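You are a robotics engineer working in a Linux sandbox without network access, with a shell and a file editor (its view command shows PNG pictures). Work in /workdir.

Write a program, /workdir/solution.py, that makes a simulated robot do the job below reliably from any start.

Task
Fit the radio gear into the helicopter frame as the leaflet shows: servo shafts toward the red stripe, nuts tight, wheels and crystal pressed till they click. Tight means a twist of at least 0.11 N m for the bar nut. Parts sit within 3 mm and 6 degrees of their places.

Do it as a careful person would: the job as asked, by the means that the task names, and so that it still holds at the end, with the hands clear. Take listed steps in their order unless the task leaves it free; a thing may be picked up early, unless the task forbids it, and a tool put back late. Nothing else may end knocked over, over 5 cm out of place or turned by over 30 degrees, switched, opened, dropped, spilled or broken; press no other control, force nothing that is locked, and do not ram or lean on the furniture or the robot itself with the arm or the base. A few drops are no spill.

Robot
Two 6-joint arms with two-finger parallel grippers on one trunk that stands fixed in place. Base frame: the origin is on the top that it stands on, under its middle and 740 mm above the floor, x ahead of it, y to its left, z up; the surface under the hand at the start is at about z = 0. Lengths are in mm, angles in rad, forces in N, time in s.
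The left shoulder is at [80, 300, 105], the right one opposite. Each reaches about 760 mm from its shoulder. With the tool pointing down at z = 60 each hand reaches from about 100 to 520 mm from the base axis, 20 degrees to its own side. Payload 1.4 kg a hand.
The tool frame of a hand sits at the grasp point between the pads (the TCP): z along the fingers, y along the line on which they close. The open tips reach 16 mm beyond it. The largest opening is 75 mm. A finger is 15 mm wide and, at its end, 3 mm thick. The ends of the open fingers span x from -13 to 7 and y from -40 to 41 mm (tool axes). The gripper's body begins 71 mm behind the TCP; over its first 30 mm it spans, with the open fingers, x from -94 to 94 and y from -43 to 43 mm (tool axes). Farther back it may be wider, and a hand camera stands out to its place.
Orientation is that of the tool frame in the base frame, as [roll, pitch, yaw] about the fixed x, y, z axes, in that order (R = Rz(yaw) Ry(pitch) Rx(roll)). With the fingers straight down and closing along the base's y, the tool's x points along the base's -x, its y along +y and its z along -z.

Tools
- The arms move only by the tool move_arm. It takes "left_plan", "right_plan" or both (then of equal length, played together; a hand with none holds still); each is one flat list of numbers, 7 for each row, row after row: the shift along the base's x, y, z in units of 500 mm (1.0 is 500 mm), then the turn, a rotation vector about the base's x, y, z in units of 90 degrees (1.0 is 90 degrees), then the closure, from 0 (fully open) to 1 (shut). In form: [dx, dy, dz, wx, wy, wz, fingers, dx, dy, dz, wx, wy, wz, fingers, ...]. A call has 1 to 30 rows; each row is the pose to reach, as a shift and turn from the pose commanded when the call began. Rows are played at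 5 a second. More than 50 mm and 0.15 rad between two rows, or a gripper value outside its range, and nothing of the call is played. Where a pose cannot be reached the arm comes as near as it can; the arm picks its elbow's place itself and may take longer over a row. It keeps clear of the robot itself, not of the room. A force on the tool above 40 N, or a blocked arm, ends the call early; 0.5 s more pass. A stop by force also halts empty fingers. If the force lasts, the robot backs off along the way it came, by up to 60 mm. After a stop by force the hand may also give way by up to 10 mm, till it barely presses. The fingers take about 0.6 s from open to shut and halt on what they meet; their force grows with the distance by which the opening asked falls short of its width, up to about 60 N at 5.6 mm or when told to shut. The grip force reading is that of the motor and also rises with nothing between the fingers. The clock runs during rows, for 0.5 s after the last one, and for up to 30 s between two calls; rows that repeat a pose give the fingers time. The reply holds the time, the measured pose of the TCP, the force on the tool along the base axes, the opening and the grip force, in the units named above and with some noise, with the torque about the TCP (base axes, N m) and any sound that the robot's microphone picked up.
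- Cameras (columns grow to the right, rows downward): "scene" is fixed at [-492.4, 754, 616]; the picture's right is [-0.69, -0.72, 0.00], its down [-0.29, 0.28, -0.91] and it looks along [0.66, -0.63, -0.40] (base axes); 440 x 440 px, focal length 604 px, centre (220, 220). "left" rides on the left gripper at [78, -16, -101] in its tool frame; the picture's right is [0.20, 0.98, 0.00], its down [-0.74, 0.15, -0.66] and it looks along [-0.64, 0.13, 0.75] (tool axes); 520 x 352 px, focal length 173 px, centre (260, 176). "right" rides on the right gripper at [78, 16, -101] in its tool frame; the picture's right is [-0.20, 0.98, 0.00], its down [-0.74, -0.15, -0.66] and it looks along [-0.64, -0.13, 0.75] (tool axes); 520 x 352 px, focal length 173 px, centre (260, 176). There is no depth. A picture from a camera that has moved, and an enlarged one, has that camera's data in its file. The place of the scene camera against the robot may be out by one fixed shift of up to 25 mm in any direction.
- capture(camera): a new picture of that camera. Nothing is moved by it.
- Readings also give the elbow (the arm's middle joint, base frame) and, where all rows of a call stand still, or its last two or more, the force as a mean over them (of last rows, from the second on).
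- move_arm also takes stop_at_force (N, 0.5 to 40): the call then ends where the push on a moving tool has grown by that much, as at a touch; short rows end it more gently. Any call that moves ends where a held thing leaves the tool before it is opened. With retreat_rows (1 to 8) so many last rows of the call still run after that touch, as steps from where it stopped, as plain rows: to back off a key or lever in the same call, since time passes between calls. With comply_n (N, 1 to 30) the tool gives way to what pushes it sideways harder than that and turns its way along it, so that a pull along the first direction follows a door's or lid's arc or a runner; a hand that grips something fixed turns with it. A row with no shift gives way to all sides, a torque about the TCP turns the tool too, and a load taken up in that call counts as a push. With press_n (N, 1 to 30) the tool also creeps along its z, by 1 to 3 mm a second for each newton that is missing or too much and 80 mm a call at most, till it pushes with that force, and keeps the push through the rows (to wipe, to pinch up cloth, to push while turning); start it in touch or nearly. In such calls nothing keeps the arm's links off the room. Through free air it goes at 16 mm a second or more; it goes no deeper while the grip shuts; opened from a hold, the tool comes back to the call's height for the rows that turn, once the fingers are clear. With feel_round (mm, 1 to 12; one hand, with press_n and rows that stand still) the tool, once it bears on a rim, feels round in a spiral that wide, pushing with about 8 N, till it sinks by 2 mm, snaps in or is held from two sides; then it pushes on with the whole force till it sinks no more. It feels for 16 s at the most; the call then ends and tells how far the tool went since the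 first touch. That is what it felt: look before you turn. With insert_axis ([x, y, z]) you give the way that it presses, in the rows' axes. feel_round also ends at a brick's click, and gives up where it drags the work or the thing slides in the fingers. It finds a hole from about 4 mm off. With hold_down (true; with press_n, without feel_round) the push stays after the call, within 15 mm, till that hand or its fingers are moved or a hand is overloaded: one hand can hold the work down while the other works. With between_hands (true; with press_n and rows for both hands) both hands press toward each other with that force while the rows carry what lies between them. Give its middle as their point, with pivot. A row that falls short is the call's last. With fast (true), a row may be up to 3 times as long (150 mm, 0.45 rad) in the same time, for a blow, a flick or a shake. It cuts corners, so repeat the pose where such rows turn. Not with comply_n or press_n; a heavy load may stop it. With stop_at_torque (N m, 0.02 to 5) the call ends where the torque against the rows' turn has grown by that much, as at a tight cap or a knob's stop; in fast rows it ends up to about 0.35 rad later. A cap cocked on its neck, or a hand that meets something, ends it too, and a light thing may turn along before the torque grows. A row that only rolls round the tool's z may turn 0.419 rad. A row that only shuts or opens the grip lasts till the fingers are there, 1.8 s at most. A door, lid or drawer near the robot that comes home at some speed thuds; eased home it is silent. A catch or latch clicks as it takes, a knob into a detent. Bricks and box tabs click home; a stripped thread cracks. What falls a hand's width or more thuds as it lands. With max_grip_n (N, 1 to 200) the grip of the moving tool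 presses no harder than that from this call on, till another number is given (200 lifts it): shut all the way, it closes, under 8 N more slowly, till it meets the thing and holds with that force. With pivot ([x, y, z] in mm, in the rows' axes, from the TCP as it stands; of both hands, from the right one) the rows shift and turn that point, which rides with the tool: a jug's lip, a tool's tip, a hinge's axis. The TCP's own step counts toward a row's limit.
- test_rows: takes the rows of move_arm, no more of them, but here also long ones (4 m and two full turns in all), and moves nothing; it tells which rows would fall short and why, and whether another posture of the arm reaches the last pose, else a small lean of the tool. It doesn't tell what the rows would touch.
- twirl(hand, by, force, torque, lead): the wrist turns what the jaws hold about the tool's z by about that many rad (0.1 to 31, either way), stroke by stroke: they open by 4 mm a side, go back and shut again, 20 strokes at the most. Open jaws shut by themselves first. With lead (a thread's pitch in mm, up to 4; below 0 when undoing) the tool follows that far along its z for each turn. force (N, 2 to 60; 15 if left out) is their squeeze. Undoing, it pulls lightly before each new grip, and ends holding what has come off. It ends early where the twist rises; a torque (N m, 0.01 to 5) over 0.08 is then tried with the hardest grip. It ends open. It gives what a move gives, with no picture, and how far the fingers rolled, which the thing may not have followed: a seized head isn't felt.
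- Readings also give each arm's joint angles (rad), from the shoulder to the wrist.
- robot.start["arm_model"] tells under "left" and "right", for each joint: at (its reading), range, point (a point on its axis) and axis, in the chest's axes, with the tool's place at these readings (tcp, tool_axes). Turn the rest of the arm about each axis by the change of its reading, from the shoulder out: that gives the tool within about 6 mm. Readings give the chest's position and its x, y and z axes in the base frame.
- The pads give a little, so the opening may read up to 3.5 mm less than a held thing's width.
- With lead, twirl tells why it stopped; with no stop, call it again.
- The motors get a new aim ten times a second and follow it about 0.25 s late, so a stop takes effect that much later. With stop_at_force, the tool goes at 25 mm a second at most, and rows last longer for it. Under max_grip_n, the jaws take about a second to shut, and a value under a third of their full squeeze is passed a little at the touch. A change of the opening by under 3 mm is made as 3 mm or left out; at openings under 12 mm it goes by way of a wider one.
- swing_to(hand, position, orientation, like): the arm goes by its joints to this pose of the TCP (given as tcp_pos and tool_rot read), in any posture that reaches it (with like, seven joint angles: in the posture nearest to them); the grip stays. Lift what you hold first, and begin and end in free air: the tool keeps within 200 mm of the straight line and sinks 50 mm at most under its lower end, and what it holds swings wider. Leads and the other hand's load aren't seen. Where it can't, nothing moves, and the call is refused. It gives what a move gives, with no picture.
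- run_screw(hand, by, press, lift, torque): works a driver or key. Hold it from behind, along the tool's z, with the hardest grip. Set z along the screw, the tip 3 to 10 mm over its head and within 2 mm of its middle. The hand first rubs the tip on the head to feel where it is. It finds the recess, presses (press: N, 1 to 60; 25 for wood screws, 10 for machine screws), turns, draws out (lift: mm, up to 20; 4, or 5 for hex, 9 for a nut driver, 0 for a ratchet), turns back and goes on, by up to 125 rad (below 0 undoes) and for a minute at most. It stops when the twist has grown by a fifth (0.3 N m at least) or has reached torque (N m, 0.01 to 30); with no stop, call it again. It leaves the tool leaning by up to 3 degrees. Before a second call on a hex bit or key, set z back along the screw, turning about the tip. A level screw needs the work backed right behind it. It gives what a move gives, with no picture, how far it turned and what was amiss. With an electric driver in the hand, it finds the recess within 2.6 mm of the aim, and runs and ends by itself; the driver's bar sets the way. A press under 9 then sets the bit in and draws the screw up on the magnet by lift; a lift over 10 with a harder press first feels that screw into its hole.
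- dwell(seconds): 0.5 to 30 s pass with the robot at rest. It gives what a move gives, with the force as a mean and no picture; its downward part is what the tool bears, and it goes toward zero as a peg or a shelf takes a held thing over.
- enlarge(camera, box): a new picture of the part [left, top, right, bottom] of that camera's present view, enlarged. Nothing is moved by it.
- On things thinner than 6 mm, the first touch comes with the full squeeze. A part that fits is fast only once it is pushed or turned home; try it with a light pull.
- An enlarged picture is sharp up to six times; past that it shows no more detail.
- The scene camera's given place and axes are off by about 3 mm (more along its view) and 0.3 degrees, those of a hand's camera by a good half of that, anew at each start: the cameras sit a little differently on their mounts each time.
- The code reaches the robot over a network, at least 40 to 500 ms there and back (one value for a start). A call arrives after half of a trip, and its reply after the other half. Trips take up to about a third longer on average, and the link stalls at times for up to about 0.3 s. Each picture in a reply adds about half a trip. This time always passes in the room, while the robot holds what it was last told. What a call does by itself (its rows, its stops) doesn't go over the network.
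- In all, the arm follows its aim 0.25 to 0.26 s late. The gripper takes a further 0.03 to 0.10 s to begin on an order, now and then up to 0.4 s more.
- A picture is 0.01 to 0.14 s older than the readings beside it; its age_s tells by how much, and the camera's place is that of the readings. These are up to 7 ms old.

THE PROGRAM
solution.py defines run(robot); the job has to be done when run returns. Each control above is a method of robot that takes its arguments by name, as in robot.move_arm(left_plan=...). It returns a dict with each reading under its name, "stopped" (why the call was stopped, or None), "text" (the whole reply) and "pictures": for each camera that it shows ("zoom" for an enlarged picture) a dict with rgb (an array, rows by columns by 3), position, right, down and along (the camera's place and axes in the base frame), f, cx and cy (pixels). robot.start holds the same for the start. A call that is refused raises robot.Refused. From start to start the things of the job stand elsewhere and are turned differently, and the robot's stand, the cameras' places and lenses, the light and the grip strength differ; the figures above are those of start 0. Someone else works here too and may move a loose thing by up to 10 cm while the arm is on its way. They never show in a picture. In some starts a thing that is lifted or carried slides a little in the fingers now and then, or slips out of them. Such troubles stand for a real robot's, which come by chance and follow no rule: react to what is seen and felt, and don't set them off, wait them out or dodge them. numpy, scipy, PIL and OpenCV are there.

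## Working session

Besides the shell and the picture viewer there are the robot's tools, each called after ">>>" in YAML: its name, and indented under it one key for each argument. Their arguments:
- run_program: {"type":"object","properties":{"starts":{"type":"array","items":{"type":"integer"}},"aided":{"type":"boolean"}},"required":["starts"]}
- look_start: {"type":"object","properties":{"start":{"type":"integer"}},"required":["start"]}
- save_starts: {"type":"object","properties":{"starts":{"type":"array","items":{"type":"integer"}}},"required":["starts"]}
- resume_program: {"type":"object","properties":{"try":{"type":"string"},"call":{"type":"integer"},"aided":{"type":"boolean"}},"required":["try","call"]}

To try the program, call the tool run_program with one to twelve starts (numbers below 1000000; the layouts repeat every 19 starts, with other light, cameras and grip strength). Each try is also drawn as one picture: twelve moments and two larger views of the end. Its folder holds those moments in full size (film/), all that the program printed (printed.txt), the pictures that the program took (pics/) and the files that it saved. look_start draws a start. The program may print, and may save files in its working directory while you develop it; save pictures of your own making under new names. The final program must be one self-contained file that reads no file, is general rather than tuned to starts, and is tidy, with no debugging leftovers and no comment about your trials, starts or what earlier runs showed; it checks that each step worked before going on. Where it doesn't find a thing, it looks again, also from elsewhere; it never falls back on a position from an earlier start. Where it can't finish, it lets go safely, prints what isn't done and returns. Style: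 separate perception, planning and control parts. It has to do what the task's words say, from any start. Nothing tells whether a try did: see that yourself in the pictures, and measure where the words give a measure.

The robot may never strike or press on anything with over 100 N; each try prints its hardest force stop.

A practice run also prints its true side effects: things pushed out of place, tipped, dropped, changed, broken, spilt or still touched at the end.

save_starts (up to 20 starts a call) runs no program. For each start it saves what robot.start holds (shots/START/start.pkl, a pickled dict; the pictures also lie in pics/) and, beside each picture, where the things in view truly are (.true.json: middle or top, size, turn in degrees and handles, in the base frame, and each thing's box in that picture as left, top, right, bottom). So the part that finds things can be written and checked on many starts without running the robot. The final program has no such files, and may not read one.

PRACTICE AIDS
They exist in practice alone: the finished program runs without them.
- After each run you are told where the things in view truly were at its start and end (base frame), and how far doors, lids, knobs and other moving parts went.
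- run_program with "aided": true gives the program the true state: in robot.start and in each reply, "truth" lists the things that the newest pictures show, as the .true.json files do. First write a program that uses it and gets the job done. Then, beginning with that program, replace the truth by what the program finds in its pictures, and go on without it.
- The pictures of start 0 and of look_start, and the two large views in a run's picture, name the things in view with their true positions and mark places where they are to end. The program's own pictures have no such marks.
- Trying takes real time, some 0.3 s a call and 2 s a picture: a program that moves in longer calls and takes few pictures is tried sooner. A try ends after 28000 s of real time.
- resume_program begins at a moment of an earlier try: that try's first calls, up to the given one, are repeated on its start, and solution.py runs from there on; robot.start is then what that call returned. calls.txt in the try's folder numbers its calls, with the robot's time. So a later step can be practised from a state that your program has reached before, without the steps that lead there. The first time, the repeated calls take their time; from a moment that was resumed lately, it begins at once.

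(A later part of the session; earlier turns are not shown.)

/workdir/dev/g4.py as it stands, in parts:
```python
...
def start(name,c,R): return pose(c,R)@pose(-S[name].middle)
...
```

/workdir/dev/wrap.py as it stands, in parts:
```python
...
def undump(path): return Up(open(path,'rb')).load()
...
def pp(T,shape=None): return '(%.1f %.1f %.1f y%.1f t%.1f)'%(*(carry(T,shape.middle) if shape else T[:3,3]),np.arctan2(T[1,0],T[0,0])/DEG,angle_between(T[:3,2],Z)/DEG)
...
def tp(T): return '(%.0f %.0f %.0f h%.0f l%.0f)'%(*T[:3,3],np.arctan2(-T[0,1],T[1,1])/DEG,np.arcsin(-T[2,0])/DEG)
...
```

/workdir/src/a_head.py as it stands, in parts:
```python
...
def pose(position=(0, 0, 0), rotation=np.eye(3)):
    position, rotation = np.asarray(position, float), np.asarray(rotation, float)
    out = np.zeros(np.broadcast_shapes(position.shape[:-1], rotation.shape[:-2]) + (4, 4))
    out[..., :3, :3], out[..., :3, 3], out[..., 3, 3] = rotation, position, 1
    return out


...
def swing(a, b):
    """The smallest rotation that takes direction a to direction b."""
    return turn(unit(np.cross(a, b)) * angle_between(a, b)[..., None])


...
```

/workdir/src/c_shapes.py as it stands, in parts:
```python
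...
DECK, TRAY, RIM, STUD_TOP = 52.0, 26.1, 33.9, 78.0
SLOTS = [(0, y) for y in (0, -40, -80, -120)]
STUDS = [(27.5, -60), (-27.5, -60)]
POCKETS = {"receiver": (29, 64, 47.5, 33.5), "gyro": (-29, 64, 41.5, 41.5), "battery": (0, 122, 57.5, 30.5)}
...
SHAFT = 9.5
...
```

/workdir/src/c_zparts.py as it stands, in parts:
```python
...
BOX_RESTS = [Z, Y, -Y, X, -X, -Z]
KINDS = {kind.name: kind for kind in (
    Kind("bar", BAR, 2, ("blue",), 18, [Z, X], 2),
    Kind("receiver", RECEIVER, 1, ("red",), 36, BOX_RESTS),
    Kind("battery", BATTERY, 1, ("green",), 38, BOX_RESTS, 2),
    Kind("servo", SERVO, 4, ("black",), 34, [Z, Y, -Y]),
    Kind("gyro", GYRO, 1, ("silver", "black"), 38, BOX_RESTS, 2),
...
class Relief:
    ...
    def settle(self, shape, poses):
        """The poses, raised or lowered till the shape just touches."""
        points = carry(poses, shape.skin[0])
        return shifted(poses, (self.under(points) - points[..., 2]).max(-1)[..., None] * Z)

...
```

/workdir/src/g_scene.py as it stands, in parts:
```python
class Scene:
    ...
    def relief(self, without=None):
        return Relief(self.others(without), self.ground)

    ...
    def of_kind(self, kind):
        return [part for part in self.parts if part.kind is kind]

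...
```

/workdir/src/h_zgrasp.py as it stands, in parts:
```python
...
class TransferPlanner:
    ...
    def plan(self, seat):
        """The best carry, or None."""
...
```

```bash
cd /workdir; cat src/j_look.py src/k_handle.py dev/wrap.py dev/eng.py dev/ds.py dev/m1.py dev/m2.py
```

```text
# ======================================================================================
# The job: looking round
# ======================================================================================

DOWN = np.diag([-1.0, 1, -1])
CUBE = np.array(list(itertools.product((-1, 1), repeat=3)))
TILES = ([0, 0, 268, 181], [252, 0, 520, 181])
SEARCH_POINTS = BENCH[8::14, 16::14].reshape(-1, 3) + MAT_TOP * Z


def resting_posture(hand):
    heading = turn(25 * DEG * side(hand) * Z) @ turn(-35 * DEG * Y) @ DOWN
    return joints_for(hand, pose([255, 395 * side(hand), 220], heading))


class Surveyor:
    """Moves the arms through free air and keeps the scene up to date with their cameras."""

    def __init__(self, robot):
        self.arms = {hand: Arm(robot, hand) for hand in HANDS}
        self.scene = None
        self.reach = max(arm.tool[0, 3] for arm in self.arms.values()) + 85

    def space(self, arm, without=None):
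        idle = self.arms[other(arm.hand)]
        resting = idle.calibration.tool(resting_posture(idle.hand))[:3, 3]
        if self.scene is None:
            unknown = Shape([block(2000, 2000, (0, Scene.LEVELS[-1]), "wood"),
                             block((self.reach, 1000), 2000, (0, 500), "wood")])
            relief = Relief([Body(shape, arm.calibration.base) for shape in (unknown, TRUNK)])
            return Space(relief, relief.heights, resting)
        return Space(self.scene.relief(without or arm.held), self.scene.clutter(), resting)

    def travel(self, arm, joints, opening=None):
        """Bring an arm to a posture by a clear way, with the other arm at rest."""
        idle = self.arms[other(arm.hand)]
        if np.abs(idle.joints - resting_posture(idle.hand)).max() > 0.25:
            self.cross(idle, resting_posture(idle.hand))
        self.cross(arm, joints, opening)

    def cross(self, arm, joints, opening=None):
        widest = max(arm.opening, opening or 0)
        arm.follow(plan_path(arm.calibration, self.space(arm), arm.joints, joints, widest, arm.load), opening=opening)

    def view(self, arm, box=None):
        view = arm.picture(box)
        idle = self.arms[other(arm.hand)]
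        view.blockers += [*arm.bodies()[:3], *idle.bodies(), Body(HAND_BODY, idle.tool),
                          Body(hand_shape(round(idle.opening)), idle.tool), Body(TRUNK, arm.calibration.base)]
        if arm.held:
            arm.held.pose = arm.tool @ arm.grip
        return view

    def close_view(self, arm, point, radius):
        camera = arm.tool @ arm.calibration.mount
        across = COMPASS @ swing(Z, point - camera[:3, 3]).T
        return self.view(arm, arm.box_round(point + radius * across))

    def viewpoint(self, arm, targets, distances, elevations, cost):
        """Go to the best posture for a look at one of the targets; cost rates the choices."""
        choices = Viewpoints(arm.calibration, targets, distances, elevations)
        if not len(choices.joints):
            return False
        effort = np.abs(choices.joints - arm.joints).max(1) / 3 + strain(choices.joints)
        bodies = [b for b in self.scene.bodies() if norm(carry(b.pose, b.shape.middle) - targets).min() > 15] if self.scene else []
        joints = choices.best(effort + cost(choices), self.space(arm), arm.opening, arm.load, bodies)
        if joints is not None:
            self.travel(arm, joints)
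        return joints is not None

    def begin(self):
        """Raise the hands, find the frame, gauge both arms on it and take stock of the bench."""
        for arm in self.arms.values():
            arm.calibration.base = pose(-400 * X)
            raised = nudged(arm.tool, np.array([-50, 0, 80, 0, -25 * DEG, 0]))
            arm.follow(np.linspace(arm.joints, arm.calibration.joints(raised), 5))
        for arm in self.arms.values():
            self.cross(arm, resting_posture(arm.hand))
            arm.anchor()
        for arm in self.arms.values():
            self.find_frame(arm)
            self.gauge(arm)
        self.search(np.full(len(SEARCH_POINTS), 2.0), lambda: False, 10)

    def find_frame(self, arm):
        """Look ahead for the frame and put the arm's base in the frame's axes."""
        calibration = arm.calibration
        for attempt in range(8):
            ahead = carry(calibration.base, [380, 130 * (attempt % 3 - 1) * (attempt > 0) + 60, 30])
            self.viewpoint(arm, FRAME.middle if self.scene else ahead, (260, 380), (45, 70), lambda choices: 0)
            wide = self.view(arm)
            arm.mat_colour = wide.mat_colour = mat_colour_in(wide.rgb[:wide.size[1] // 2])
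            spread = [35, 35, 0] if self.scene else [130, 320, 0]
            centre = np.zeros(3) if self.scene else carry(calibration.base, [420, 50, 0])
            guesses = pose(centre + RANDOM.uniform(-1, 1, (700, 3)) * spread, turn(RANDOM.normal(0, 0.2, (700, 1)) * Z))
            rough = find_frame([wide], guesses, np.array([25, 25, 8]), np.array([0.05, 0.05, 0.15]))
            near = self.view(arm, arm.box_round(carry(rough.pose, FRAME.corners * 1.15)))
            fit = find_frame([near], np.tile(rough.pose, (100, 1, 1)), np.full(3, 12), np.full(3, 0.05))
            if fit.support > 0.72 and fit.count > 250:
                self.enter_world(arm, fit)
                return
        raise Setback("the helicopter frame was not found")

    def enter_world(self, arm, fit):
        camera = arm.tool @ arm.calibration.mount
        level = pose(fit.pose[:3, 3] * [1, 1, 0], turn(turn_of(fit.pose) * Z))
        arm.calibration.base = inverse(level) @ arm.calibration.base
        arm.calibration.add_frame(arm.read, arm.aim - arm.read, camera, fit)
        if self.scene is None:
            base = self.arms[other(arm.hand)].calibration.base = arm.calibration.base
            self.scene = Scene([Body(TRUNK, base)] + [each.bodies()[0] for each in self.arms.values()])

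    def gauge(self, arm, wanted=5):
        """Calibrate an arm by looking at the frame and its own fingers in unlike postures."""
        calibration = arm.calibration

        def sameness(choices):
            seen = np.array([joints for joints, *_ in calibration.sightings])
            return -2 * norm((choices.joints[:, None] - seen) * [1, 1.5, 1, 1.5, 1.5, 0.7]).min(1)

        for _ in range(2 * wanted):
            self.viewpoint(arm, [[0, y, DECK + 5] for y in (-70, 0, 70)], (170, 260), (52, 75), sameness)
            view = self.view(arm, arm.box_round(FRAME.corners))
            doubt = 1 / len(calibration.sightings)
            fit = fit_frame([view], np.eye(4), [], 3, stiffness(8, 0.04))
            if fit.support < 0.8:
                fit = find_frame([view], np.tile(np.eye(4), (150, 1, 1)), np.full(3, 25 * doubt), np.full(3, 0.08 * doubt))
            if fit.support > 0.72 and fit.count > 250:
                calibration.add_frame(arm.read, arm.aim - arm.read, view.camera, fit)
            if len(calibration.finger_fits) < 3:
                self.gauge_fingers(arm)
            if len(calibration.sightings) >= wanted:
                return self.gauge_colour(arm)
        raise Setback(f"the {arm.hand} arm could not be calibrated")

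    def gauge_fingers(self, arm):
        tips = finger_points(round(arm.opening))
        view = arm.picture(arm.box_round(carry(arm.tool, tips[tips[:, 2] > -30] * 1.1)))
        view.camera, view.blockers = arm.calibration.mount, []
        fit = fit_edges(hand_shape(arm.opening), np.eye(4), [view], [], stiffness(1.5, 0.003), 1.5, pivot=view.eye)
        if fit.support > 0.6:
            arm.calibration.add_fingers(inverse(fit.pose) @ view.camera, fit.information)

    def gauge_colour(self, arm):
        view = self.view(arm)
        pixels = np.mgrid[2:view.size[0]:6, 2:view.size[1]:6].reshape(2, -1).T
        on_mat = cast(self.scene.fixtures + view.blockers, view.eye, view.eye + view.rays(pixels))[1] == MATERIAL["mat"]
        if on_mat.sum() > 50:
            arm.mat_colour = np.median(colour_features(cv2.blur(view.rgb, (5, 5))[tuple(pixels[on_mat].T[::-1])]), 0)

    def search(self, interest, done, looks):
        """Scan the bench, the most interesting points first, till done() or nothing is left."""
        interest = interest * (self.scene.ground.under(SEARCH_POINTS) < 100)
        for _ in range(looks):
            wanted = np.maximum(interest, 0) ** 2
            shares = {hand: wanted * (self.nearer_hand(SEARCH_POINTS) == hand) for hand in HANDS}
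            busy = max(HANDS, key=lambda hand: norm(self.arms[hand].joints - resting_posture(hand)))
            arm = self.arms[max(HANDS, key=lambda hand: shares[hand].sum() * (3 if hand == busy else 1))]
            if done() or wanted.sum() < 4:
                return
            share = shares[arm.hand]
            targets = SEARCH_POINTS[RANDOM.choice(len(share), 100, p=share / share.sum())]

            def missed(choices):
                seen = in_plain_view(choices.cameras, SEARCH_POINTS) @ wanted
                return -4 * seen / (seen.max() + 1e-9)

            if self.viewpoint(arm, targets, (230, 340), (50, 72), missed):
                view = self.scan(arm)
                tops = SEARCH_POINTS + self.scene.ground.under(SEARCH_POINTS)[:, None] * Z
                free = cast(self.scene.fixtures + view.blockers, view.eye, tops)[0] > 1
                interest = interest - free * in_plain_view(view.camera, SEARCH_POINTS)

    def nearer_hand(self, points):
        away = [norm(points - carry(self.arms[hand].calibration.base, shoulder(hand))) for hand in HANDS]
        return np.array(HANDS)[np.argmin(away, 0)]

    def scan(self, arm):
        """Forget the loose parts that are gone from the camera's view, and take in new ones."""
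        scene = self.scene
        for box in TILES:
            view = self.view(arm, box)
            finder = scene.finder([view])
            gone = [part for part in scene.others(arm.held) if part.seat is None and finder.evidence[0].lacks(part)]
            if gone:
                scene.parts = [part for part in scene.parts if part not in gone]
                finder = scene.finder([view])
            evidence, known = finder.evidence[0], len(scene.parts)
            for kind in scene.missing():
                for _, spot in sorted(evidence.spots(kind, scene.ground), key=lambda s: -s[0])[:3 * kind.count + 1]:
                    if kind in scene.missing() and cast(scene.parts[known:], view.eye, spot[None])[2][0] < 0:
                        self.examine(arm, kind, spot, finder)
            scene.carve(Evidence(view, scene.bodies()) if len(scene.parts) > known else evidence)
        return view

    def examine(self, arm, kind, spot, finder):
        """Look closely at a spot if a part may be there, and add the part if it is."""
        sight = finder.views[0].eye - spot
        spot = finder.glimpse(kind, spot) if norm(sight) < 480 and unit(sight)[2] > 0.55 else None
        if spot is None:
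            return
        view = self.close_view(arm, spot, 1.3 * kind.shape.radius + 8)
        sighting = self.scene.finder([view]).locate(kind, spot)
        if sighting and sighting.sure:
            self.scene.parts.append(Part(kind.shape, sighting.pose, kind))


# ======================================================================================
# The job: taking hold of parts and setting them down
# ======================================================================================

def tolerance(across, up, tilt, yaw):
    return np.array([across, across, up, tilt * DEG, tilt * DEG, yaw * DEG])


class Handler(Surveyor):
    """Finds parts, takes them in a grasp that suits their seat, and watches that they stay held."""

    def plan(self, part, seat, shunned=()):
        spaces = {hand: self.space(arm, part) for hand, arm in self.arms.items()}
        calibrations = {hand: arm.calibration for hand, arm in self.arms.items()}
        return TransferPlanner(part, calibrations, spaces, shunned).plan(seat)

    def check_part(self, arm, part, views=()):
        """Look closely at a loose part from where the arm is; gives the view, or None if it is not there."""
        view = self.close_view(arm, part.middle, 1.15 * part.shape.radius + 8)
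        sighting = self.scene.finder([*views, view], part).locate(part.kind, part.middle, part.pose)
        if not (sighting and sighting.sure):
            return None
        part.pose = part.kind.nearest(sighting.pose, part.pose)
        return view

    def pick(self, part, transfer):
        arm, grasp = self.arms[transfer.hand], transfer.grasp
        part.pose = transfer.start
        space = self.space(arm, part)
        opening = min(((grasp.span + extra) for extra in (22, 15, 9)),
                      key=lambda o: space.crowding(part.pose @ grasp.tool, o) - 0.03 * o + (o > FULL_OPENING))
        self.travel(arm, arm.calibration.joints(hovering(part.pose @ grasp.tool)), max(opening, 50))
        if not self.check_part(arm, part) or part.kind.difference(part.pose, transfer.start) > 10:
            raise Setback("the part is not where it was")
        tool = part.pose @ grasp.tool
        arm.set_opening(opening)
        arm.reach(hovering(tool), tolerance(3, 10, 3, 3))
        arm.reach(tool, tolerance(1.5, 1.2, 1.5, 2), tries=3)
        arm.set_opening(0, max_grip_n=30)
        arm.held, arm.grip = part, inverse(arm.tool) @ part.pose
        return arm



# ---------------- dev harness ----------------
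import pickle,time,traceback,io
np.set_printoptions(precision=2,suppress=True,linewidth=200)
_NAMED={n:v for n,v in list(globals().items()) if isinstance(v,Shape)};_NAMED.update({'K'+n:k for n,k in KINDS.items()});_NAMED.update({'L%d'%i:k for i,k in enumerate(LIMBS)})
_IDS={id(v):n for n,v in _NAMED.items()};_PIC={}
class Rob:
    def __init__(s,r): s._r=r;s.n=0;s.t=0;s.start=r.start;s.Refused=r.Refused
    def __getattr__(s,name):
        def call(**k):
            s.n+=1;r=getattr(s._r,name)(**k);s.t=r.get('time_s',s.t)
            for c,p in r.get('pictures',{}).items():
                p['rgb']=np.ascontiguousarray(p['rgb'],np.uint8);_PIC[p['rgb'][::40,::40].tobytes()]=os.getcwd()+'/pics/%03d_%s.png'%(s.n,c)
            extra=[l for l in r.get('text','').split('\n') if l and not l.startswith(('time_s','left_','right_','chest','left joints','right joints'))] if 'time_s' in r else []
            if extra: log('  >',name,' | '.join(extra)[:400])
            return r
        return call
class Pk(pickle.Pickler):
    def persistent_id(s,o):
        if isinstance(o,Rob): return ('rob',)
        if isinstance(o,(Shape,Kind)) and id(o) in _IDS: return ('n',_IDS[id(o)])
        if isinstance(o,np.ndarray) and o.dtype==np.uint8 and o.ndim==3 and o[::40,::40].tobytes() in _PIC: return ('pic',_PIC[o[::40,::40].tobytes()])
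class Up(pickle.Unpickler):
    def persistent_load(s,p): return ROB if p[0]=='rob' else _NAMED[p[1]] if p[0]=='n' else np.ascontiguousarray(cv2.imread(p[1])[...,::-1])
    def find_class(s,m,n): return globals()[n] if n in globals() and not m.startswith(('numpy','scipy','builtins')) else super().find_class(m,n)
def _mk(n): return object.__new__(globals()[n])
import sys,types
_m=types.ModuleType('devmod');_m._mk=_mk;_mk.__module__='devmod';sys.modules['devmod']=_m
def _red(s,o):
    if type(o).__name__ in globals() and globals()[type(o).__name__] is type(o) and hasattr(o,'__dict__') and not isinstance(o,(Rotation,Exception)):
        return _mk,(type(o).__name__,),{k:v for k,v in vars(o).items() if k not in ('pyramid','binned')}
    return NotImplemented
Pk.reducer_override=_red
ROB=None;_LOG=None
def dump(name,o):
    if ROB is None: return
    os.makedirs('d',exist_ok=True);Pk(open('d/%04d_%s.pkl'%(ROB.n,name),'wb')).dump(o)
def undump(path): return Up(open(path,'rb')).load()
def log(*a):
    if _LOG: print('[%d %.0fs c%.0f]'%(ROB.n,ROB.t,time.process_time()),*[round(float(x),2) if isinstance(x,(float,np.floating)) else x for x in a],file=_LOG,flush=True)
def spy(cls,name,after):
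    f=getattr(cls,name) if cls else globals()[name]
    def g(*a,**k):
        r=f(*a,**k);after(r,*a,**k);return r
    setattr(cls,name,g) if cls else globals().__setitem__(name,g)
def pp(T,shape=None): return '(%.1f %.1f %.1f y%.1f t%.1f)'%(*(carry(T,shape.middle) if shape else T[:3,3]),np.arctan2(T[1,0],T[0,0])/DEG,angle_between(T[:3,2],Z)/DEG)
def mm(s): return s*[1,1,1,57.3,57.3,57.3]
def _loc(r,F,kind,near,*a,**k):
    log('locate',kind.name,len(F.views),r and (pp(r.pose,kind.shape)+' sup %.2f agr %.2f sh %.2f m %.2f %s'%(r.support,r.agreement,r.shown,r.merit,r.sure)));dump('loc_'+kind.name,(F.views,F.bodies,kind,near,r))
spy(Finder,'locate',_loc)
spy(None,'find_frame',lambda r,v,*a:(log('find_frame',pp(r.pose),r.support,r.count),dump('ff',(v,r))))
spy(Calibration,'add_frame',lambda r,c,q,l,cam,f:log('add_frame',c.hand,pp(f.pose),f.support,f.count,'res',mm(c.mismatch()[1][-1])))
FR=[]
spy(Friction,'learn',lambda r,f,q,w,l:FR.append((f.hand,ROB.n,q,w,l)))
def harness(main):
    def run(robot):
        global ROB,_LOG
        ROB=Rob(robot);_LOG=open('log.txt','w')
        try: main(ROB)
        except Exception: log(traceback.format_exc());print(traceback.format_exc()[-300:])
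        pickle.dump(FR,open('fr.pkl','wb'));log('end')
    return run
_glide=Arm.glide
def _g(s,target,*a,**k):
    q=s.joints;_glide(s,target,*a,**k);e=s.joints-target
    log('   glide',s.hand[0],np.rint((target-q)*1e3).astype(int),'err',(e*1e3).round(1),(s.tool-s.calibration.tool(target))[:3,3].round(1));GL.append((s.hand,q,target,e))
GL=[];Arm.glide=_g
def tp(T): return '(%.0f %.0f %.0f h%.0f l%.0f)'%(*T[:3,3],np.arctan2(-T[0,1],T[1,1])/DEG,np.arcsin(-T[2,0])/DEG)
spy(TransferPlanner,'plan',lambda r,P,*a:log('plan',P.kind.name,r and (r.hand,r.final,round(r.cost,2),r.grasp.contact.tolist(),r.grasp.width,tp(r.start@r.grasp.tool),tp(r.end@r.grasp.tool),pp(r.end))))
import glob
for f in sorted(glob.glob('/workdir/src/*.py')): exec(compile(open(f).read(),f,'exec'))
exec(open("/workdir/dev/wrap.py").read())
from ds import load,tile,plot
import pickle,time,sys
np.set_printoptions(precision=2,suppress=True,linewidth=180)
def draw(view,bodies,others=(),im=None,col=(0,255,0),k=1):
    im=cv2.resize(view.rgb,None,fx=k,fy=k,interpolation=cv2.INTER_CUBIC) if im is None else im
    for b in bodies:
        e=outline(b,view,[o for o in list(others)+list(bodies) if o is not b]);u=view.project(carry(b.pose,e.points))[0]
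        for p,a,c in zip(u,e.inner,e.outer): cv2.circle(im,np.rint(((p+.5)*k-.5)*16).astype(int),14,col if a!=c else (255,0,255),-1,cv2.LINE_AA,4)
    return im
def cam_pose(c): return pose(c['position'],Rotation.from_matrix(np.c_[c['right'],c['down'],c['along']]).as_matrix())
def read_tool(r,h): return pose(r[h+'_tcp_pos'],Rotation.from_euler('xyz',r[h+'_tool_rot']).as_matrix())
import pickle,numpy as np,cv2,glob
def load(run):
    L=pickle.load(open(f'/workdir/runs/{run}/log.pkl','rb'));V=[];moves=[]
    for e in L:
        if e[0]=='move': moves.append(e)
        elif e[0]=='tag': V.append(dict(tag=e[1],T=e[2],h=moves[-1][1],r=moves[-1][5],pics=[],truth=[],moves=moves));moves=[]
        elif e[0]=='pic':
            V[-1]['pics'].append(list(e[3]['pictures'].values())[0]);V[-1]['truth']+=[t for t in e[3].get('truth',[]) if t not in V[-1]['truth']]
    return V
def tile(ims,cols,out='/workdir/pics/a.png',scale=1):
    h=max(i.shape[0] for i in ims);w=max(i.shape[1] for i in ims)
    W=np.zeros((h*((len(ims)+cols-1)//cols),w*min(cols,len(ims)),3),np.uint8)
    for k,i in enumerate(ims):
        if i.ndim==2: i=i[...,None]
        W[h*(k//cols):h*(k//cols)+i.shape[0],w*(k%cols):w*(k%cols)+i.shape[1]]=i
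    if scale!=1: W=cv2.resize(W,None,fx=scale,fy=scale,interpolation=cv2.INTER_AREA)
    cv2.imwrite(out,W[...,::-1])
def plot(series,w=500,h=260,title=''):
    im=np.full((h,w,3),255,np.uint8);S=[np.asarray(s,float) for s in series];S=[np.c_[np.arange(len(s)),s] if s.ndim==1 else s for s in S]
    A=np.vstack(S);lo,hi=A.min(0),A.max(0);hi=hi+1e-9
    f=lambda P:np.c_[35+(P[:,0]-lo[0])/(hi[0]-lo[0])*(w-45),h-15-(P[:,1]-lo[1])/(hi[1]-lo[1])*(h-30)].round().astype(np.int32)
    st=10**np.floor(np.log10((hi[1]-lo[1])/2))
    if (hi[1]-lo[1])/st>10: st*=2
    for y in np.arange(np.ceil(lo[1]/st),hi[1]/st)*st:
        p=f(np.array([[lo[0],y],[hi[0],y]]));cv2.line(im,p[0],p[1],(220,220,220));cv2.putText(im,'%g'%y,(0,p[0,1]+4),0,.35,(0,0,0))
    for s,c in zip(S,[(255,0,0),(0,140,0),(0,0,255),(200,120,0),(160,0,160),(0,150,150)]*9):
        cv2.polylines(im,[f(s)],False,c,1,cv2.LINE_AA)
        for p in f(s): cv2.circle(im,p,1,c,-1)
    cv2.putText(im,title+' x %.4g..%.4g'%(lo[0],hi[0]),(40,11),0,.4,(0,0,0));return im
@harness
def run(robot):
    S=Surveyor(robot);S.begin()
    log('missing',[k.name for k in S.scene.missing()]);dump('state',S)
@harness
def run(robot):
    S=Handler(robot);S.begin()
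    log('missing',[k.name for k in S.scene.missing()]);dump('state',S)
```

```bash
cd /workdir; ls runs/014_start0 runs/014_start0/d | head -70; cat runs/014_start0/log.txt | cut -c1-170 | head -70
```

```text
runs/014_start0:
calls.txt
d
film
film.png
fr.pkl
log.txt
pics
printed.txt
solution.py

runs/014_start0/d:
0012_ff.pkl
0013_ff.pkl
0029_ff.pkl
0030_ff.pkl
0046_loc_bar.pkl
0047_loc_bar.pkl
0048_loc_servo.pkl
0049_loc_wheel.pkl
0050_loc_wheel.pkl
0051_loc_nut.pkl
0052_loc_nut.pkl
0054_loc_receiver.pkl
0055_loc_servo.pkl
0056_loc_gyro.pkl
0057_loc_wheel.pkl
0058_loc_crystal.pkl
0061_loc_bar.pkl
0062_loc_servo.pkl
0063_loc_wheel.pkl
0064_loc_wheel.pkl
0066_loc_receiver.pkl
0067_loc_battery.pkl
0076_loc_servo.pkl
0077_loc_servo.pkl
0081_loc_servo.pkl
0096_state.pkl
[12 22s c2] find_frame (-16.5 76.3 7.8 y-0.4 t1.8) 0.79 783
[13 22s c2] find_frame (-16.1 77.3 6.8 y-0.3 t1.9) 0.86 785
[13 22s c2] add_frame right (-16.1 77.3 6.8 y-0.3 t1.9) 0.86 785 res [-0.01 -0.01  0.01 -0.01  0.02 -0.  ]
[15 30s c2] add_frame right (-2.8 1.7 -1.1 y-0.1 t1.9) 0.85 472 res [ 0.2   0.1  -0.37 -0.09 -0.51  0.07]
[18 34s c2] add_frame right (2.2 -1.2 2.7 y-0.3 t0.4) 0.89 542 res [-0.78  0.65 -1.17 -0.03 -0.61  0.13]
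[21 39s c2] add_frame right (-1.2 0.9 -0.5 y0.1 t0.5) 0.81 767 res [ 0.29 -0.24  0.29 -0.07 -0.43 -0.01]
[25 49s c3] add_frame right (-0.7 0.3 -0.0 y-0.2 t0.3) 0.82 564 res [ 0.16 -0.23 -0.08  0.12 -0.2   0.15]
[29 58s c3] find_frame (-5.7 0.9 -11.0 y2.8 t2.3) 0.87 803
[30 58s c3] find_frame (-6.7 1.1 -10.5 y2.7 t3.0) 0.91 806
[30 58s c3] add_frame left (-6.7 1.1 -10.5 y2.7 t3.0) 0.91 806 res [-0.01  0.    0.03  0.03 -0.01  0.01]
[32 67s c3] add_frame left (-3.1 -1.6 3.1 y0.1 t1.7) 0.85 632 res [-0.06 -0.03 -0.05  0.09 -0.34 -0.02]
[35 71s c3] add_frame left (0.5 -0.2 -0.0 y0.1 t0.3) 0.84 387 res [-0.06  0.07 -0.03 -0.11 -0.03 -0.01]
[38 76s c4] add_frame left (-0.2 0.2 -0.2 y0.1 t0.3) 0.84 555 res [ 0.11 -0.05  0.22  0.19 -0.11 -0.08]
[42 87s c4] add_frame left (0.3 0.9 -0.2 y0.0 t0.3) 0.9 439 res [-0.11 -0.17  0.15 -0.1  -0.17  0.03]
[46 94s c4] locate bar 1 (-217.5 1.0 20.0 y-178.1 t0.0) sup 1.00 agr 0.99 sh 0.15 m 0.65 False
[47 94s c5] locate bar 1 (-124.7 -5.5 20.0 y0.0 t0.0) sup 0.77 agr 0.98 sh 1.00 m 1.56 True
[48 94s c6] locate servo 1 (-63.4 -234.1 35.4 y89.1 t93.5) sup 0.38 agr 0.79 sh 1.00 m 0.48 False
[49 94s c6] locate wheel 1 (-129.6 -181.0 16.4 y-83.5 t0.0) sup 0.91 agr 0.85 sh 1.00 m 2.22 True
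[50 94s c7] locate wheel 1 (-129.6 -236.2 16.4 y-87.1 t0.0) sup 0.89 agr 0.84 sh 1.00 m 2.14 True
[51 94s c7] locate nut 1 (-124.8 -125.0 17.5 y104.5 t0.0) sup 0.88 agr 0.80 sh 1.00 m 1.82 True
[52 94s c7] locate nut 1 (-178.7 -171.7 17.6 y129.3 t0.0) sup 0.78 agr 0.81 sh 1.00 m 1.83 True
[54 94s c8] locate receiver 1 (-78.3 194.7 23.0 y-103.9 t0.0) sup 0.89 agr 0.89 sh 0.21 m 0.75 False
[55 94s c9] locate servo 1 (44.9 223.3 22.0 y-179.6 t90.0) sup 0.34 agr 0.40 sh 1.00 m 0.04 False
[56 94s c10] locate gyro 1 (31.6 210.6 28.5 y-179.6 t1.4) sup 0.77 agr 0.64 sh 1.00 m 0.70 True
[57 94s c10] locate wheel 1 (-11.7 167.0 23.9 y138.2 t73.5) sup 0.22 agr 0.30 sh 1.00 m -0.45 False
[58 94s c11] locate crystal 1 (-3.7 168.9 15.0 y-17.6 t87.7) sup 0.71 agr 0.80 sh 1.00 m 1.27 True
[61 115s c11] locate bar 1 (-216.4 1.7 20.0 y1.6 t0.0) sup 0.98 agr 0.96 sh 1.00 m 1.84 True
[62 115s c11] locate servo 1 (-70.3 -205.9 33.4 y33.3 t0.0) sup 0.89 agr 0.83 sh 1.00 m 1.20 True
[63 115s c12] locate wheel 1 (-275.0 -106.9 4.4 y-86.3 t0.0) sup 0.93 agr 0.85 sh 1.00 m 2.25 True
[64 115s c12] locate wheel 1 (-231.1 -196.2 4.5 y-60.5 t0.0) sup 0.91 agr 0.70 sh 1.00 m 1.86 True
[66 115s c13] locate receiver 1 (-78.6 194.0 23.0 y-103.8 t0.0) sup 0.89 agr 0.85 sh 1.00 m 2.49 True
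[67 115s c13] locate battery 1 (-144.2 214.6 26.4 y66.4 t0.0) sup 0.92 agr 0.87 sh 0.79 m 1.67 True
[76 142s c14] locate servo 1 (57.0 -266.6 33.4 y27.2 t0.0) sup 0.95 agr 0.84 sh 1.00 m 1.70 True
[77 142s c14] locate servo 1 (30.1 -201.6 33.3 y-0.6 t0.0) sup 0.92 agr 0.84 sh 1.00 m 1.47 True
[81 150s c15] locate servo 1 (-58.8 -267.0 33.5 y-24.2 t0.0) sup 0.46 agr 0.69 sh 0.17 m 0.17 False
[96 183s c15] missing ['servo']
[96 183s c15] end
```

View /workdir/start0/pics/000_scene.png

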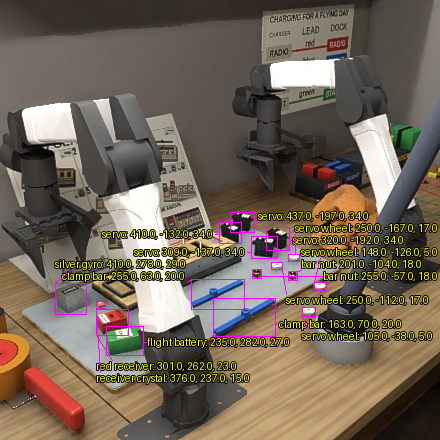

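```bash
cd /workdir; cat > dev/p1.py <<'E'
from eng import *
def seats(kind):
    n=kind.name
    if n=='servo': return [pose((x,y,28.5)) for x,y in SLOTS]
    if n=='bar': return [pose((x,y,57)) for x,y in STUDS]
    if n=='nut': return [pose((x,y,76)) for x,y in STUDS]
    if n=='wheel': return [pose((x+SHAFT,y,67)) for x,y in SLOTS]
    if n=='crystal': return [pose((29,64,TRAY+10))]
    return [pose((*POCKETS[n][:2],TRAY))]
for r in sys.argv[1:]:
    S=undump(glob.glob(f'/workdir/runs/{r}/d/*state.pkl')[0]);print(r)
    for n in ('servo','bar','nut','wheel','receiver','gyro','battery','crystal'):
        for part,seat in zip(S.scene.of_kind(KINDS[n]),seats(KINDS[n])):
            for k in range(5):
                t=time.process_time();r=S.plan(part,seat)
                print(' '*k,n,pp(part.pose,part.shape),r and (r.hand,r.final,round(float(r.cost),2),r.grasp.contact.tolist(),float(r.grasp.width),tp(r.start@r.grasp.tool),tp(r.end@r.grasp.tool),pp(r.end) if not r.final else ''),'%.1fs'%(time.process_time()-t))
                if not r or r.final: break
                part.pose=r.end
                up=max(BOX_RESTS,key=lambda u:r.end[2,:3]@u);part.pose=S.scene.relief(part).settle(part.shape,pose(r.end[:3,3],swing(r.end[:3,:3]@up+1e-9,Z)@r.end[:3,:3]))
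            part.pose=seat;part.seat=seat
E
cd dev; python3 p1.py 014_start0 014_start9
```

```text
014_start0
 servo (-70.3 -205.9 33.4 y33.3 t0.0) ('right', True, 0.92, [0.0, 0.0, 30.5], 20.0, '(-74 -208 53 h33 l22)', '(-4 0 69 h-0 l22)', '') 0.1s
 servo (57.0 -266.6 33.4 y27.2 t0.0) ('right', True, 0.39, [0.0, 0.0, 30.5], 20.0, '(54 -268 53 h27 l15)', '(-3 -40 70 h-0 l15)', '') 0.1s
 servo (30.1 -201.6 33.3 y-0.6 t0.0) ('right', True, 0.21, [0.0, 0.0, 30.5], 20.0, '(29 -202 53 h-1 l7)', '(-1 -80 70 h-0 l8)', '') 0.0s
 bar (-124.7 -5.5 20.0 y0.0 t0.0) ('left', True, 0.92, [0.0, 0.0, 11.0], 16.0, '(-125 -3 34 h-90 l15)', '(28 -57 79 h-90 l15)', '') 0.1s
 bar (-216.4 1.7 20.0 y1.6 t0.0) ('right', True, 0.78, [0.0, 0.0, 11.0], 16.0, '(-216 -1 34 h92 l15)', '(-28 -63 79 h90 l15)', '') 0.0s
 nut (-124.8 -125.0 17.5 y104.5 t0.0) ('left', True, 0.76, [0.0, 0.0, 6.0], 17.7, '(-126 -126 29 h-150 l-8)', '(28 -59 93 h75 l-7)', '') 0.1s
 nut (-178.7 -171.7 17.6 y129.3 t0.0) ('left', True, 0.33, [0.0, 0.0, 6.0], 17.7, '(-177 -171 29 h24 l-8)', '(-29 -61 93 h-150 l-7)', '') 0.1s
 wheel (-129.6 -181.0 16.4 y-83.5 t0.0) ('left', True, 0.13, [0.0, 0.0, 6.0], 23.0, '(-131 -181 29 h-174 l-8)', '(10 1 84 h75 l-7)', '') 0.1s
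 wheel (-129.6 -236.2 16.4 y-87.1 t0.0) ('left', True, 0.98, [0.0, 0.0, 7.5], 23.0, '(-130 -234 30 h-72 l15)', '(9 -37 85 h-75 l15)', '') 0.1s
 wheel (-275.0 -106.9 4.4 y-86.3 t0.0) ('right', True, 0.51, [0.0, 0.0, 6.0], 23.0, '(-276 -108 17 h34 l7)', '(8 -81 84 h45 l8)', '') 0.1s
 wheel (-231.1 -196.2 4.5 y-60.5 t0.0) ('right', True, 0.12, [0.0, 0.0, 6.0], 23.0, '(-233 -196 17 h180 l-7)', '(10 -121 84 h-75 l-8)', '') 0.1s
 receiver (-78.6 194.0 23.0 y-103.8 t0.0) ('left', True, 0.42, [0.0, 0.0, 16.0], 32.0, '(-78 195 39 h-104 l7)', '(28 64 53 h-0 l8)', '') 0.2s
 gyro (31.6 210.6 28.5 y-179.6 t1.4) ('left', True, 0.4, [14.0, 0.0, 17.0], 40.0, '(45 211 40 h0 l1)', '(-15 64 54 h-0 l-0)', '') 0.1s
 battery (-144.2 214.6 26.4 y66.4 t0.0) ('left', True, 0.29, [0.0, 0.0, 23.0], 29.0, '(-144 215 46 h66 l-0)', '(0 122 60 h-0 l-0)', '') 0.1s
 crystal (-3.7 168.9 15.0 y-17.6 t87.7) ('left', False, 5.02, [1.0, 0.0, 16.5], 12.0, '(-15 172 29 h-18 l43)', '(-152 0 36 h180 l-40)', '(-140.9 0.0 12.2 y180.0 t4.8)') 0.1s
  crystal (-140.9 -0.0 22.5 y-180.0 t0.0) ('left', True, 0.1, [0.0, 0.0, 18.5], 6.0, '(-141 1 41 h-90 l7)', '(29 65 66 h-90 l8)', '') 0.0s
014_start9
 servo (30.4 -201.3 33.2 y-0.5 t0.0) ('right', True, 2.03, [0.0, 0.0, 33.0], 20.0, '(25 -201 54 h-1 l30)', '(-6 0 71 h-0 l30)', '') 0.1s
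 servo (-55.3 -321.6 10.0 y-144.3 t90.0) ('right', False, 12.37, [0.0, -4.0, 11.0], 40.0, '(-59 -316 24 h-54 l-22)', '(-190 -80 33 h-0 l53)', '(-180.6 -80.0 14.6 y-90.0 t15.0)') 0.1s
  servo (-180.6 -80.0 33.5 y-90.0 t0.0) ('left', True, 0.38, [0.0, 0.0, 30.5], 20.0, '(-181 -77 53 h-90 l15)', '(-3 -40 70 h-0 l15)', '') 0.0s
 servo (18.6 -285.8 33.5 y132.8 t0.0) ('right', False, 3.44, [0.0, 0.0, 30.5], 20.0, '(18 -285 53 h-47 l7)', '(-174 -241 53 h120 l8)', '(-175.0 -240.0 12.0 y-60.0 t0.0)') 0.1s
  servo (-175.0 -240.0 33.5 y-60.0 t0.0) ('right', True, 0.51, [0.0, 0.0, 30.5], 20.0, '(-176 -238 53 h-60 l15)', '(-3 -80 70 h-0 l15)', '') 0.0s
 servo (-59.0 -200.2 33.4 y-0.4 t0.0) ('right', True, 0.38, [0.0, 0.0, 30.5], 20.0, '(-62 -200 53 h-0 l15)', '(-3 -120 70 h-0 l15)', '') 0.0s
 bar (-124.3 -3.9 20.0 y0.1 t0.0) ('left', True, 1.46, [0.0, 0.0, 8.0], 16.0, '(-124 0 30 h-90 l23)', '(28 -56 75 h-90 l22)', '') 0.0s
 bar (-221.3 24.8 18.8 y49.0 t10.8) ('left', True, 1.0, [0.0, 0.0, 11.0], 16.0, '(-226 27 32 h-41 l23)', '(-28 -57 79 h-90 l15)', '') 0.0s
 nut (-124.3 -124.4 17.5 y-176.4 t0.0) ('left', True, 1.26, [0.0, 0.0, 8.0], 17.7, '(-125 -120 30 h-86 l22)', '(25 -56 94 h-60 l22)', '') 0.1s
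 nut (-340.8 -206.7 5.5 y107.0 t0.0) ('left', True, 0.61, [0.0, 0.0, 6.0], 17.7, '(-339 -207 17 h2 l-7)', '(-27 -59 93 h75 l-7)', '') 0.1s
 wheel (-276.6 -60.2 4.5 y32.6 t0.0) ('left', True, 0.49, [0.0, 0.0, 6.0], 23.0, '(-278 -61 17 h-132 l-7)', '(10 1 84 h75 l-7)', '') 0.1s
 wheel (-223.0 -119.3 9.5 y-94.1 t74.5) ('right', False, 5.18, [0.0, 0.0, 7.5], 23.0, '(-236 -119 20 h0 l29)', '(-178 -78 33 h150 l-34)', '(-175.8 -79.6 13.0 y150.0 t11.5)') 0.2s
  wheel (-175.8 -79.6 16.5 y150.0 t0.0) ('left', True, 1.0, [0.0, 0.0, 7.5], 23.0, '(-174 -77 30 h-120 l15)', '(7 -39 85 h-30 l15)', '') 0.1s
 wheel (-129.7 -180.1 16.4 y-84.6 t0.0) ('right', True, 1.45, [0.0, 0.0, 7.5], 23.0, '(-132 -178 30 h-40 l15)', '(7 -81 85 h30 l15)', '') 0.1s
 wheel (-142.5 -294.9 10.9 y-139.4 t60.6) ('right', False, 6.17, [0.0, 0.0, 6.0], 23.0, '(-142 -300 25 h90 l1)', '(-179 -178 32 h150 l-37)', '(-176.5 -179.1 14.0 y150.0 t22.9)') 0.2s
  wheel (-176.5 -179.1 16.5 y150.0 t0.0) ('right', True, 0.9, [0.0, 0.0, 6.0], 23.0, '(-176 -178 29 h60 l-7)', '(8 -119 84 h150 l-7)', '') 0.1s
 receiver (-78.4 195.0 23.0 y-60.0 t0.0) ('left', True, 0.42, [0.0, 0.0, 16.0], 32.0, '(-79 196 39 h-60 l7)', '(28 64 53 h-0 l8)', '') 0.0s
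 gyro (59.5 207.3 29.0 y-89.5 t0.0) ('left', True, 0.5, [0.0, 0.0, 28.0], 40.0, '(58 207 51 h0 l8)', '(-29 65 65 h-90 l8)', '') 0.0s
 battery (-216.9 278.7 26.5 y-128.5 t0.0) ('left', True, 0.39, [22.0, 0.0, 14.5], 29.0, '(-204 295 37 h51 l7)', '(21 122 52 h-0 l8)', '') 0.0s
 crystal (-11.6 -169.7 15.0 y-110.7 t87.7) None 0.1s
```

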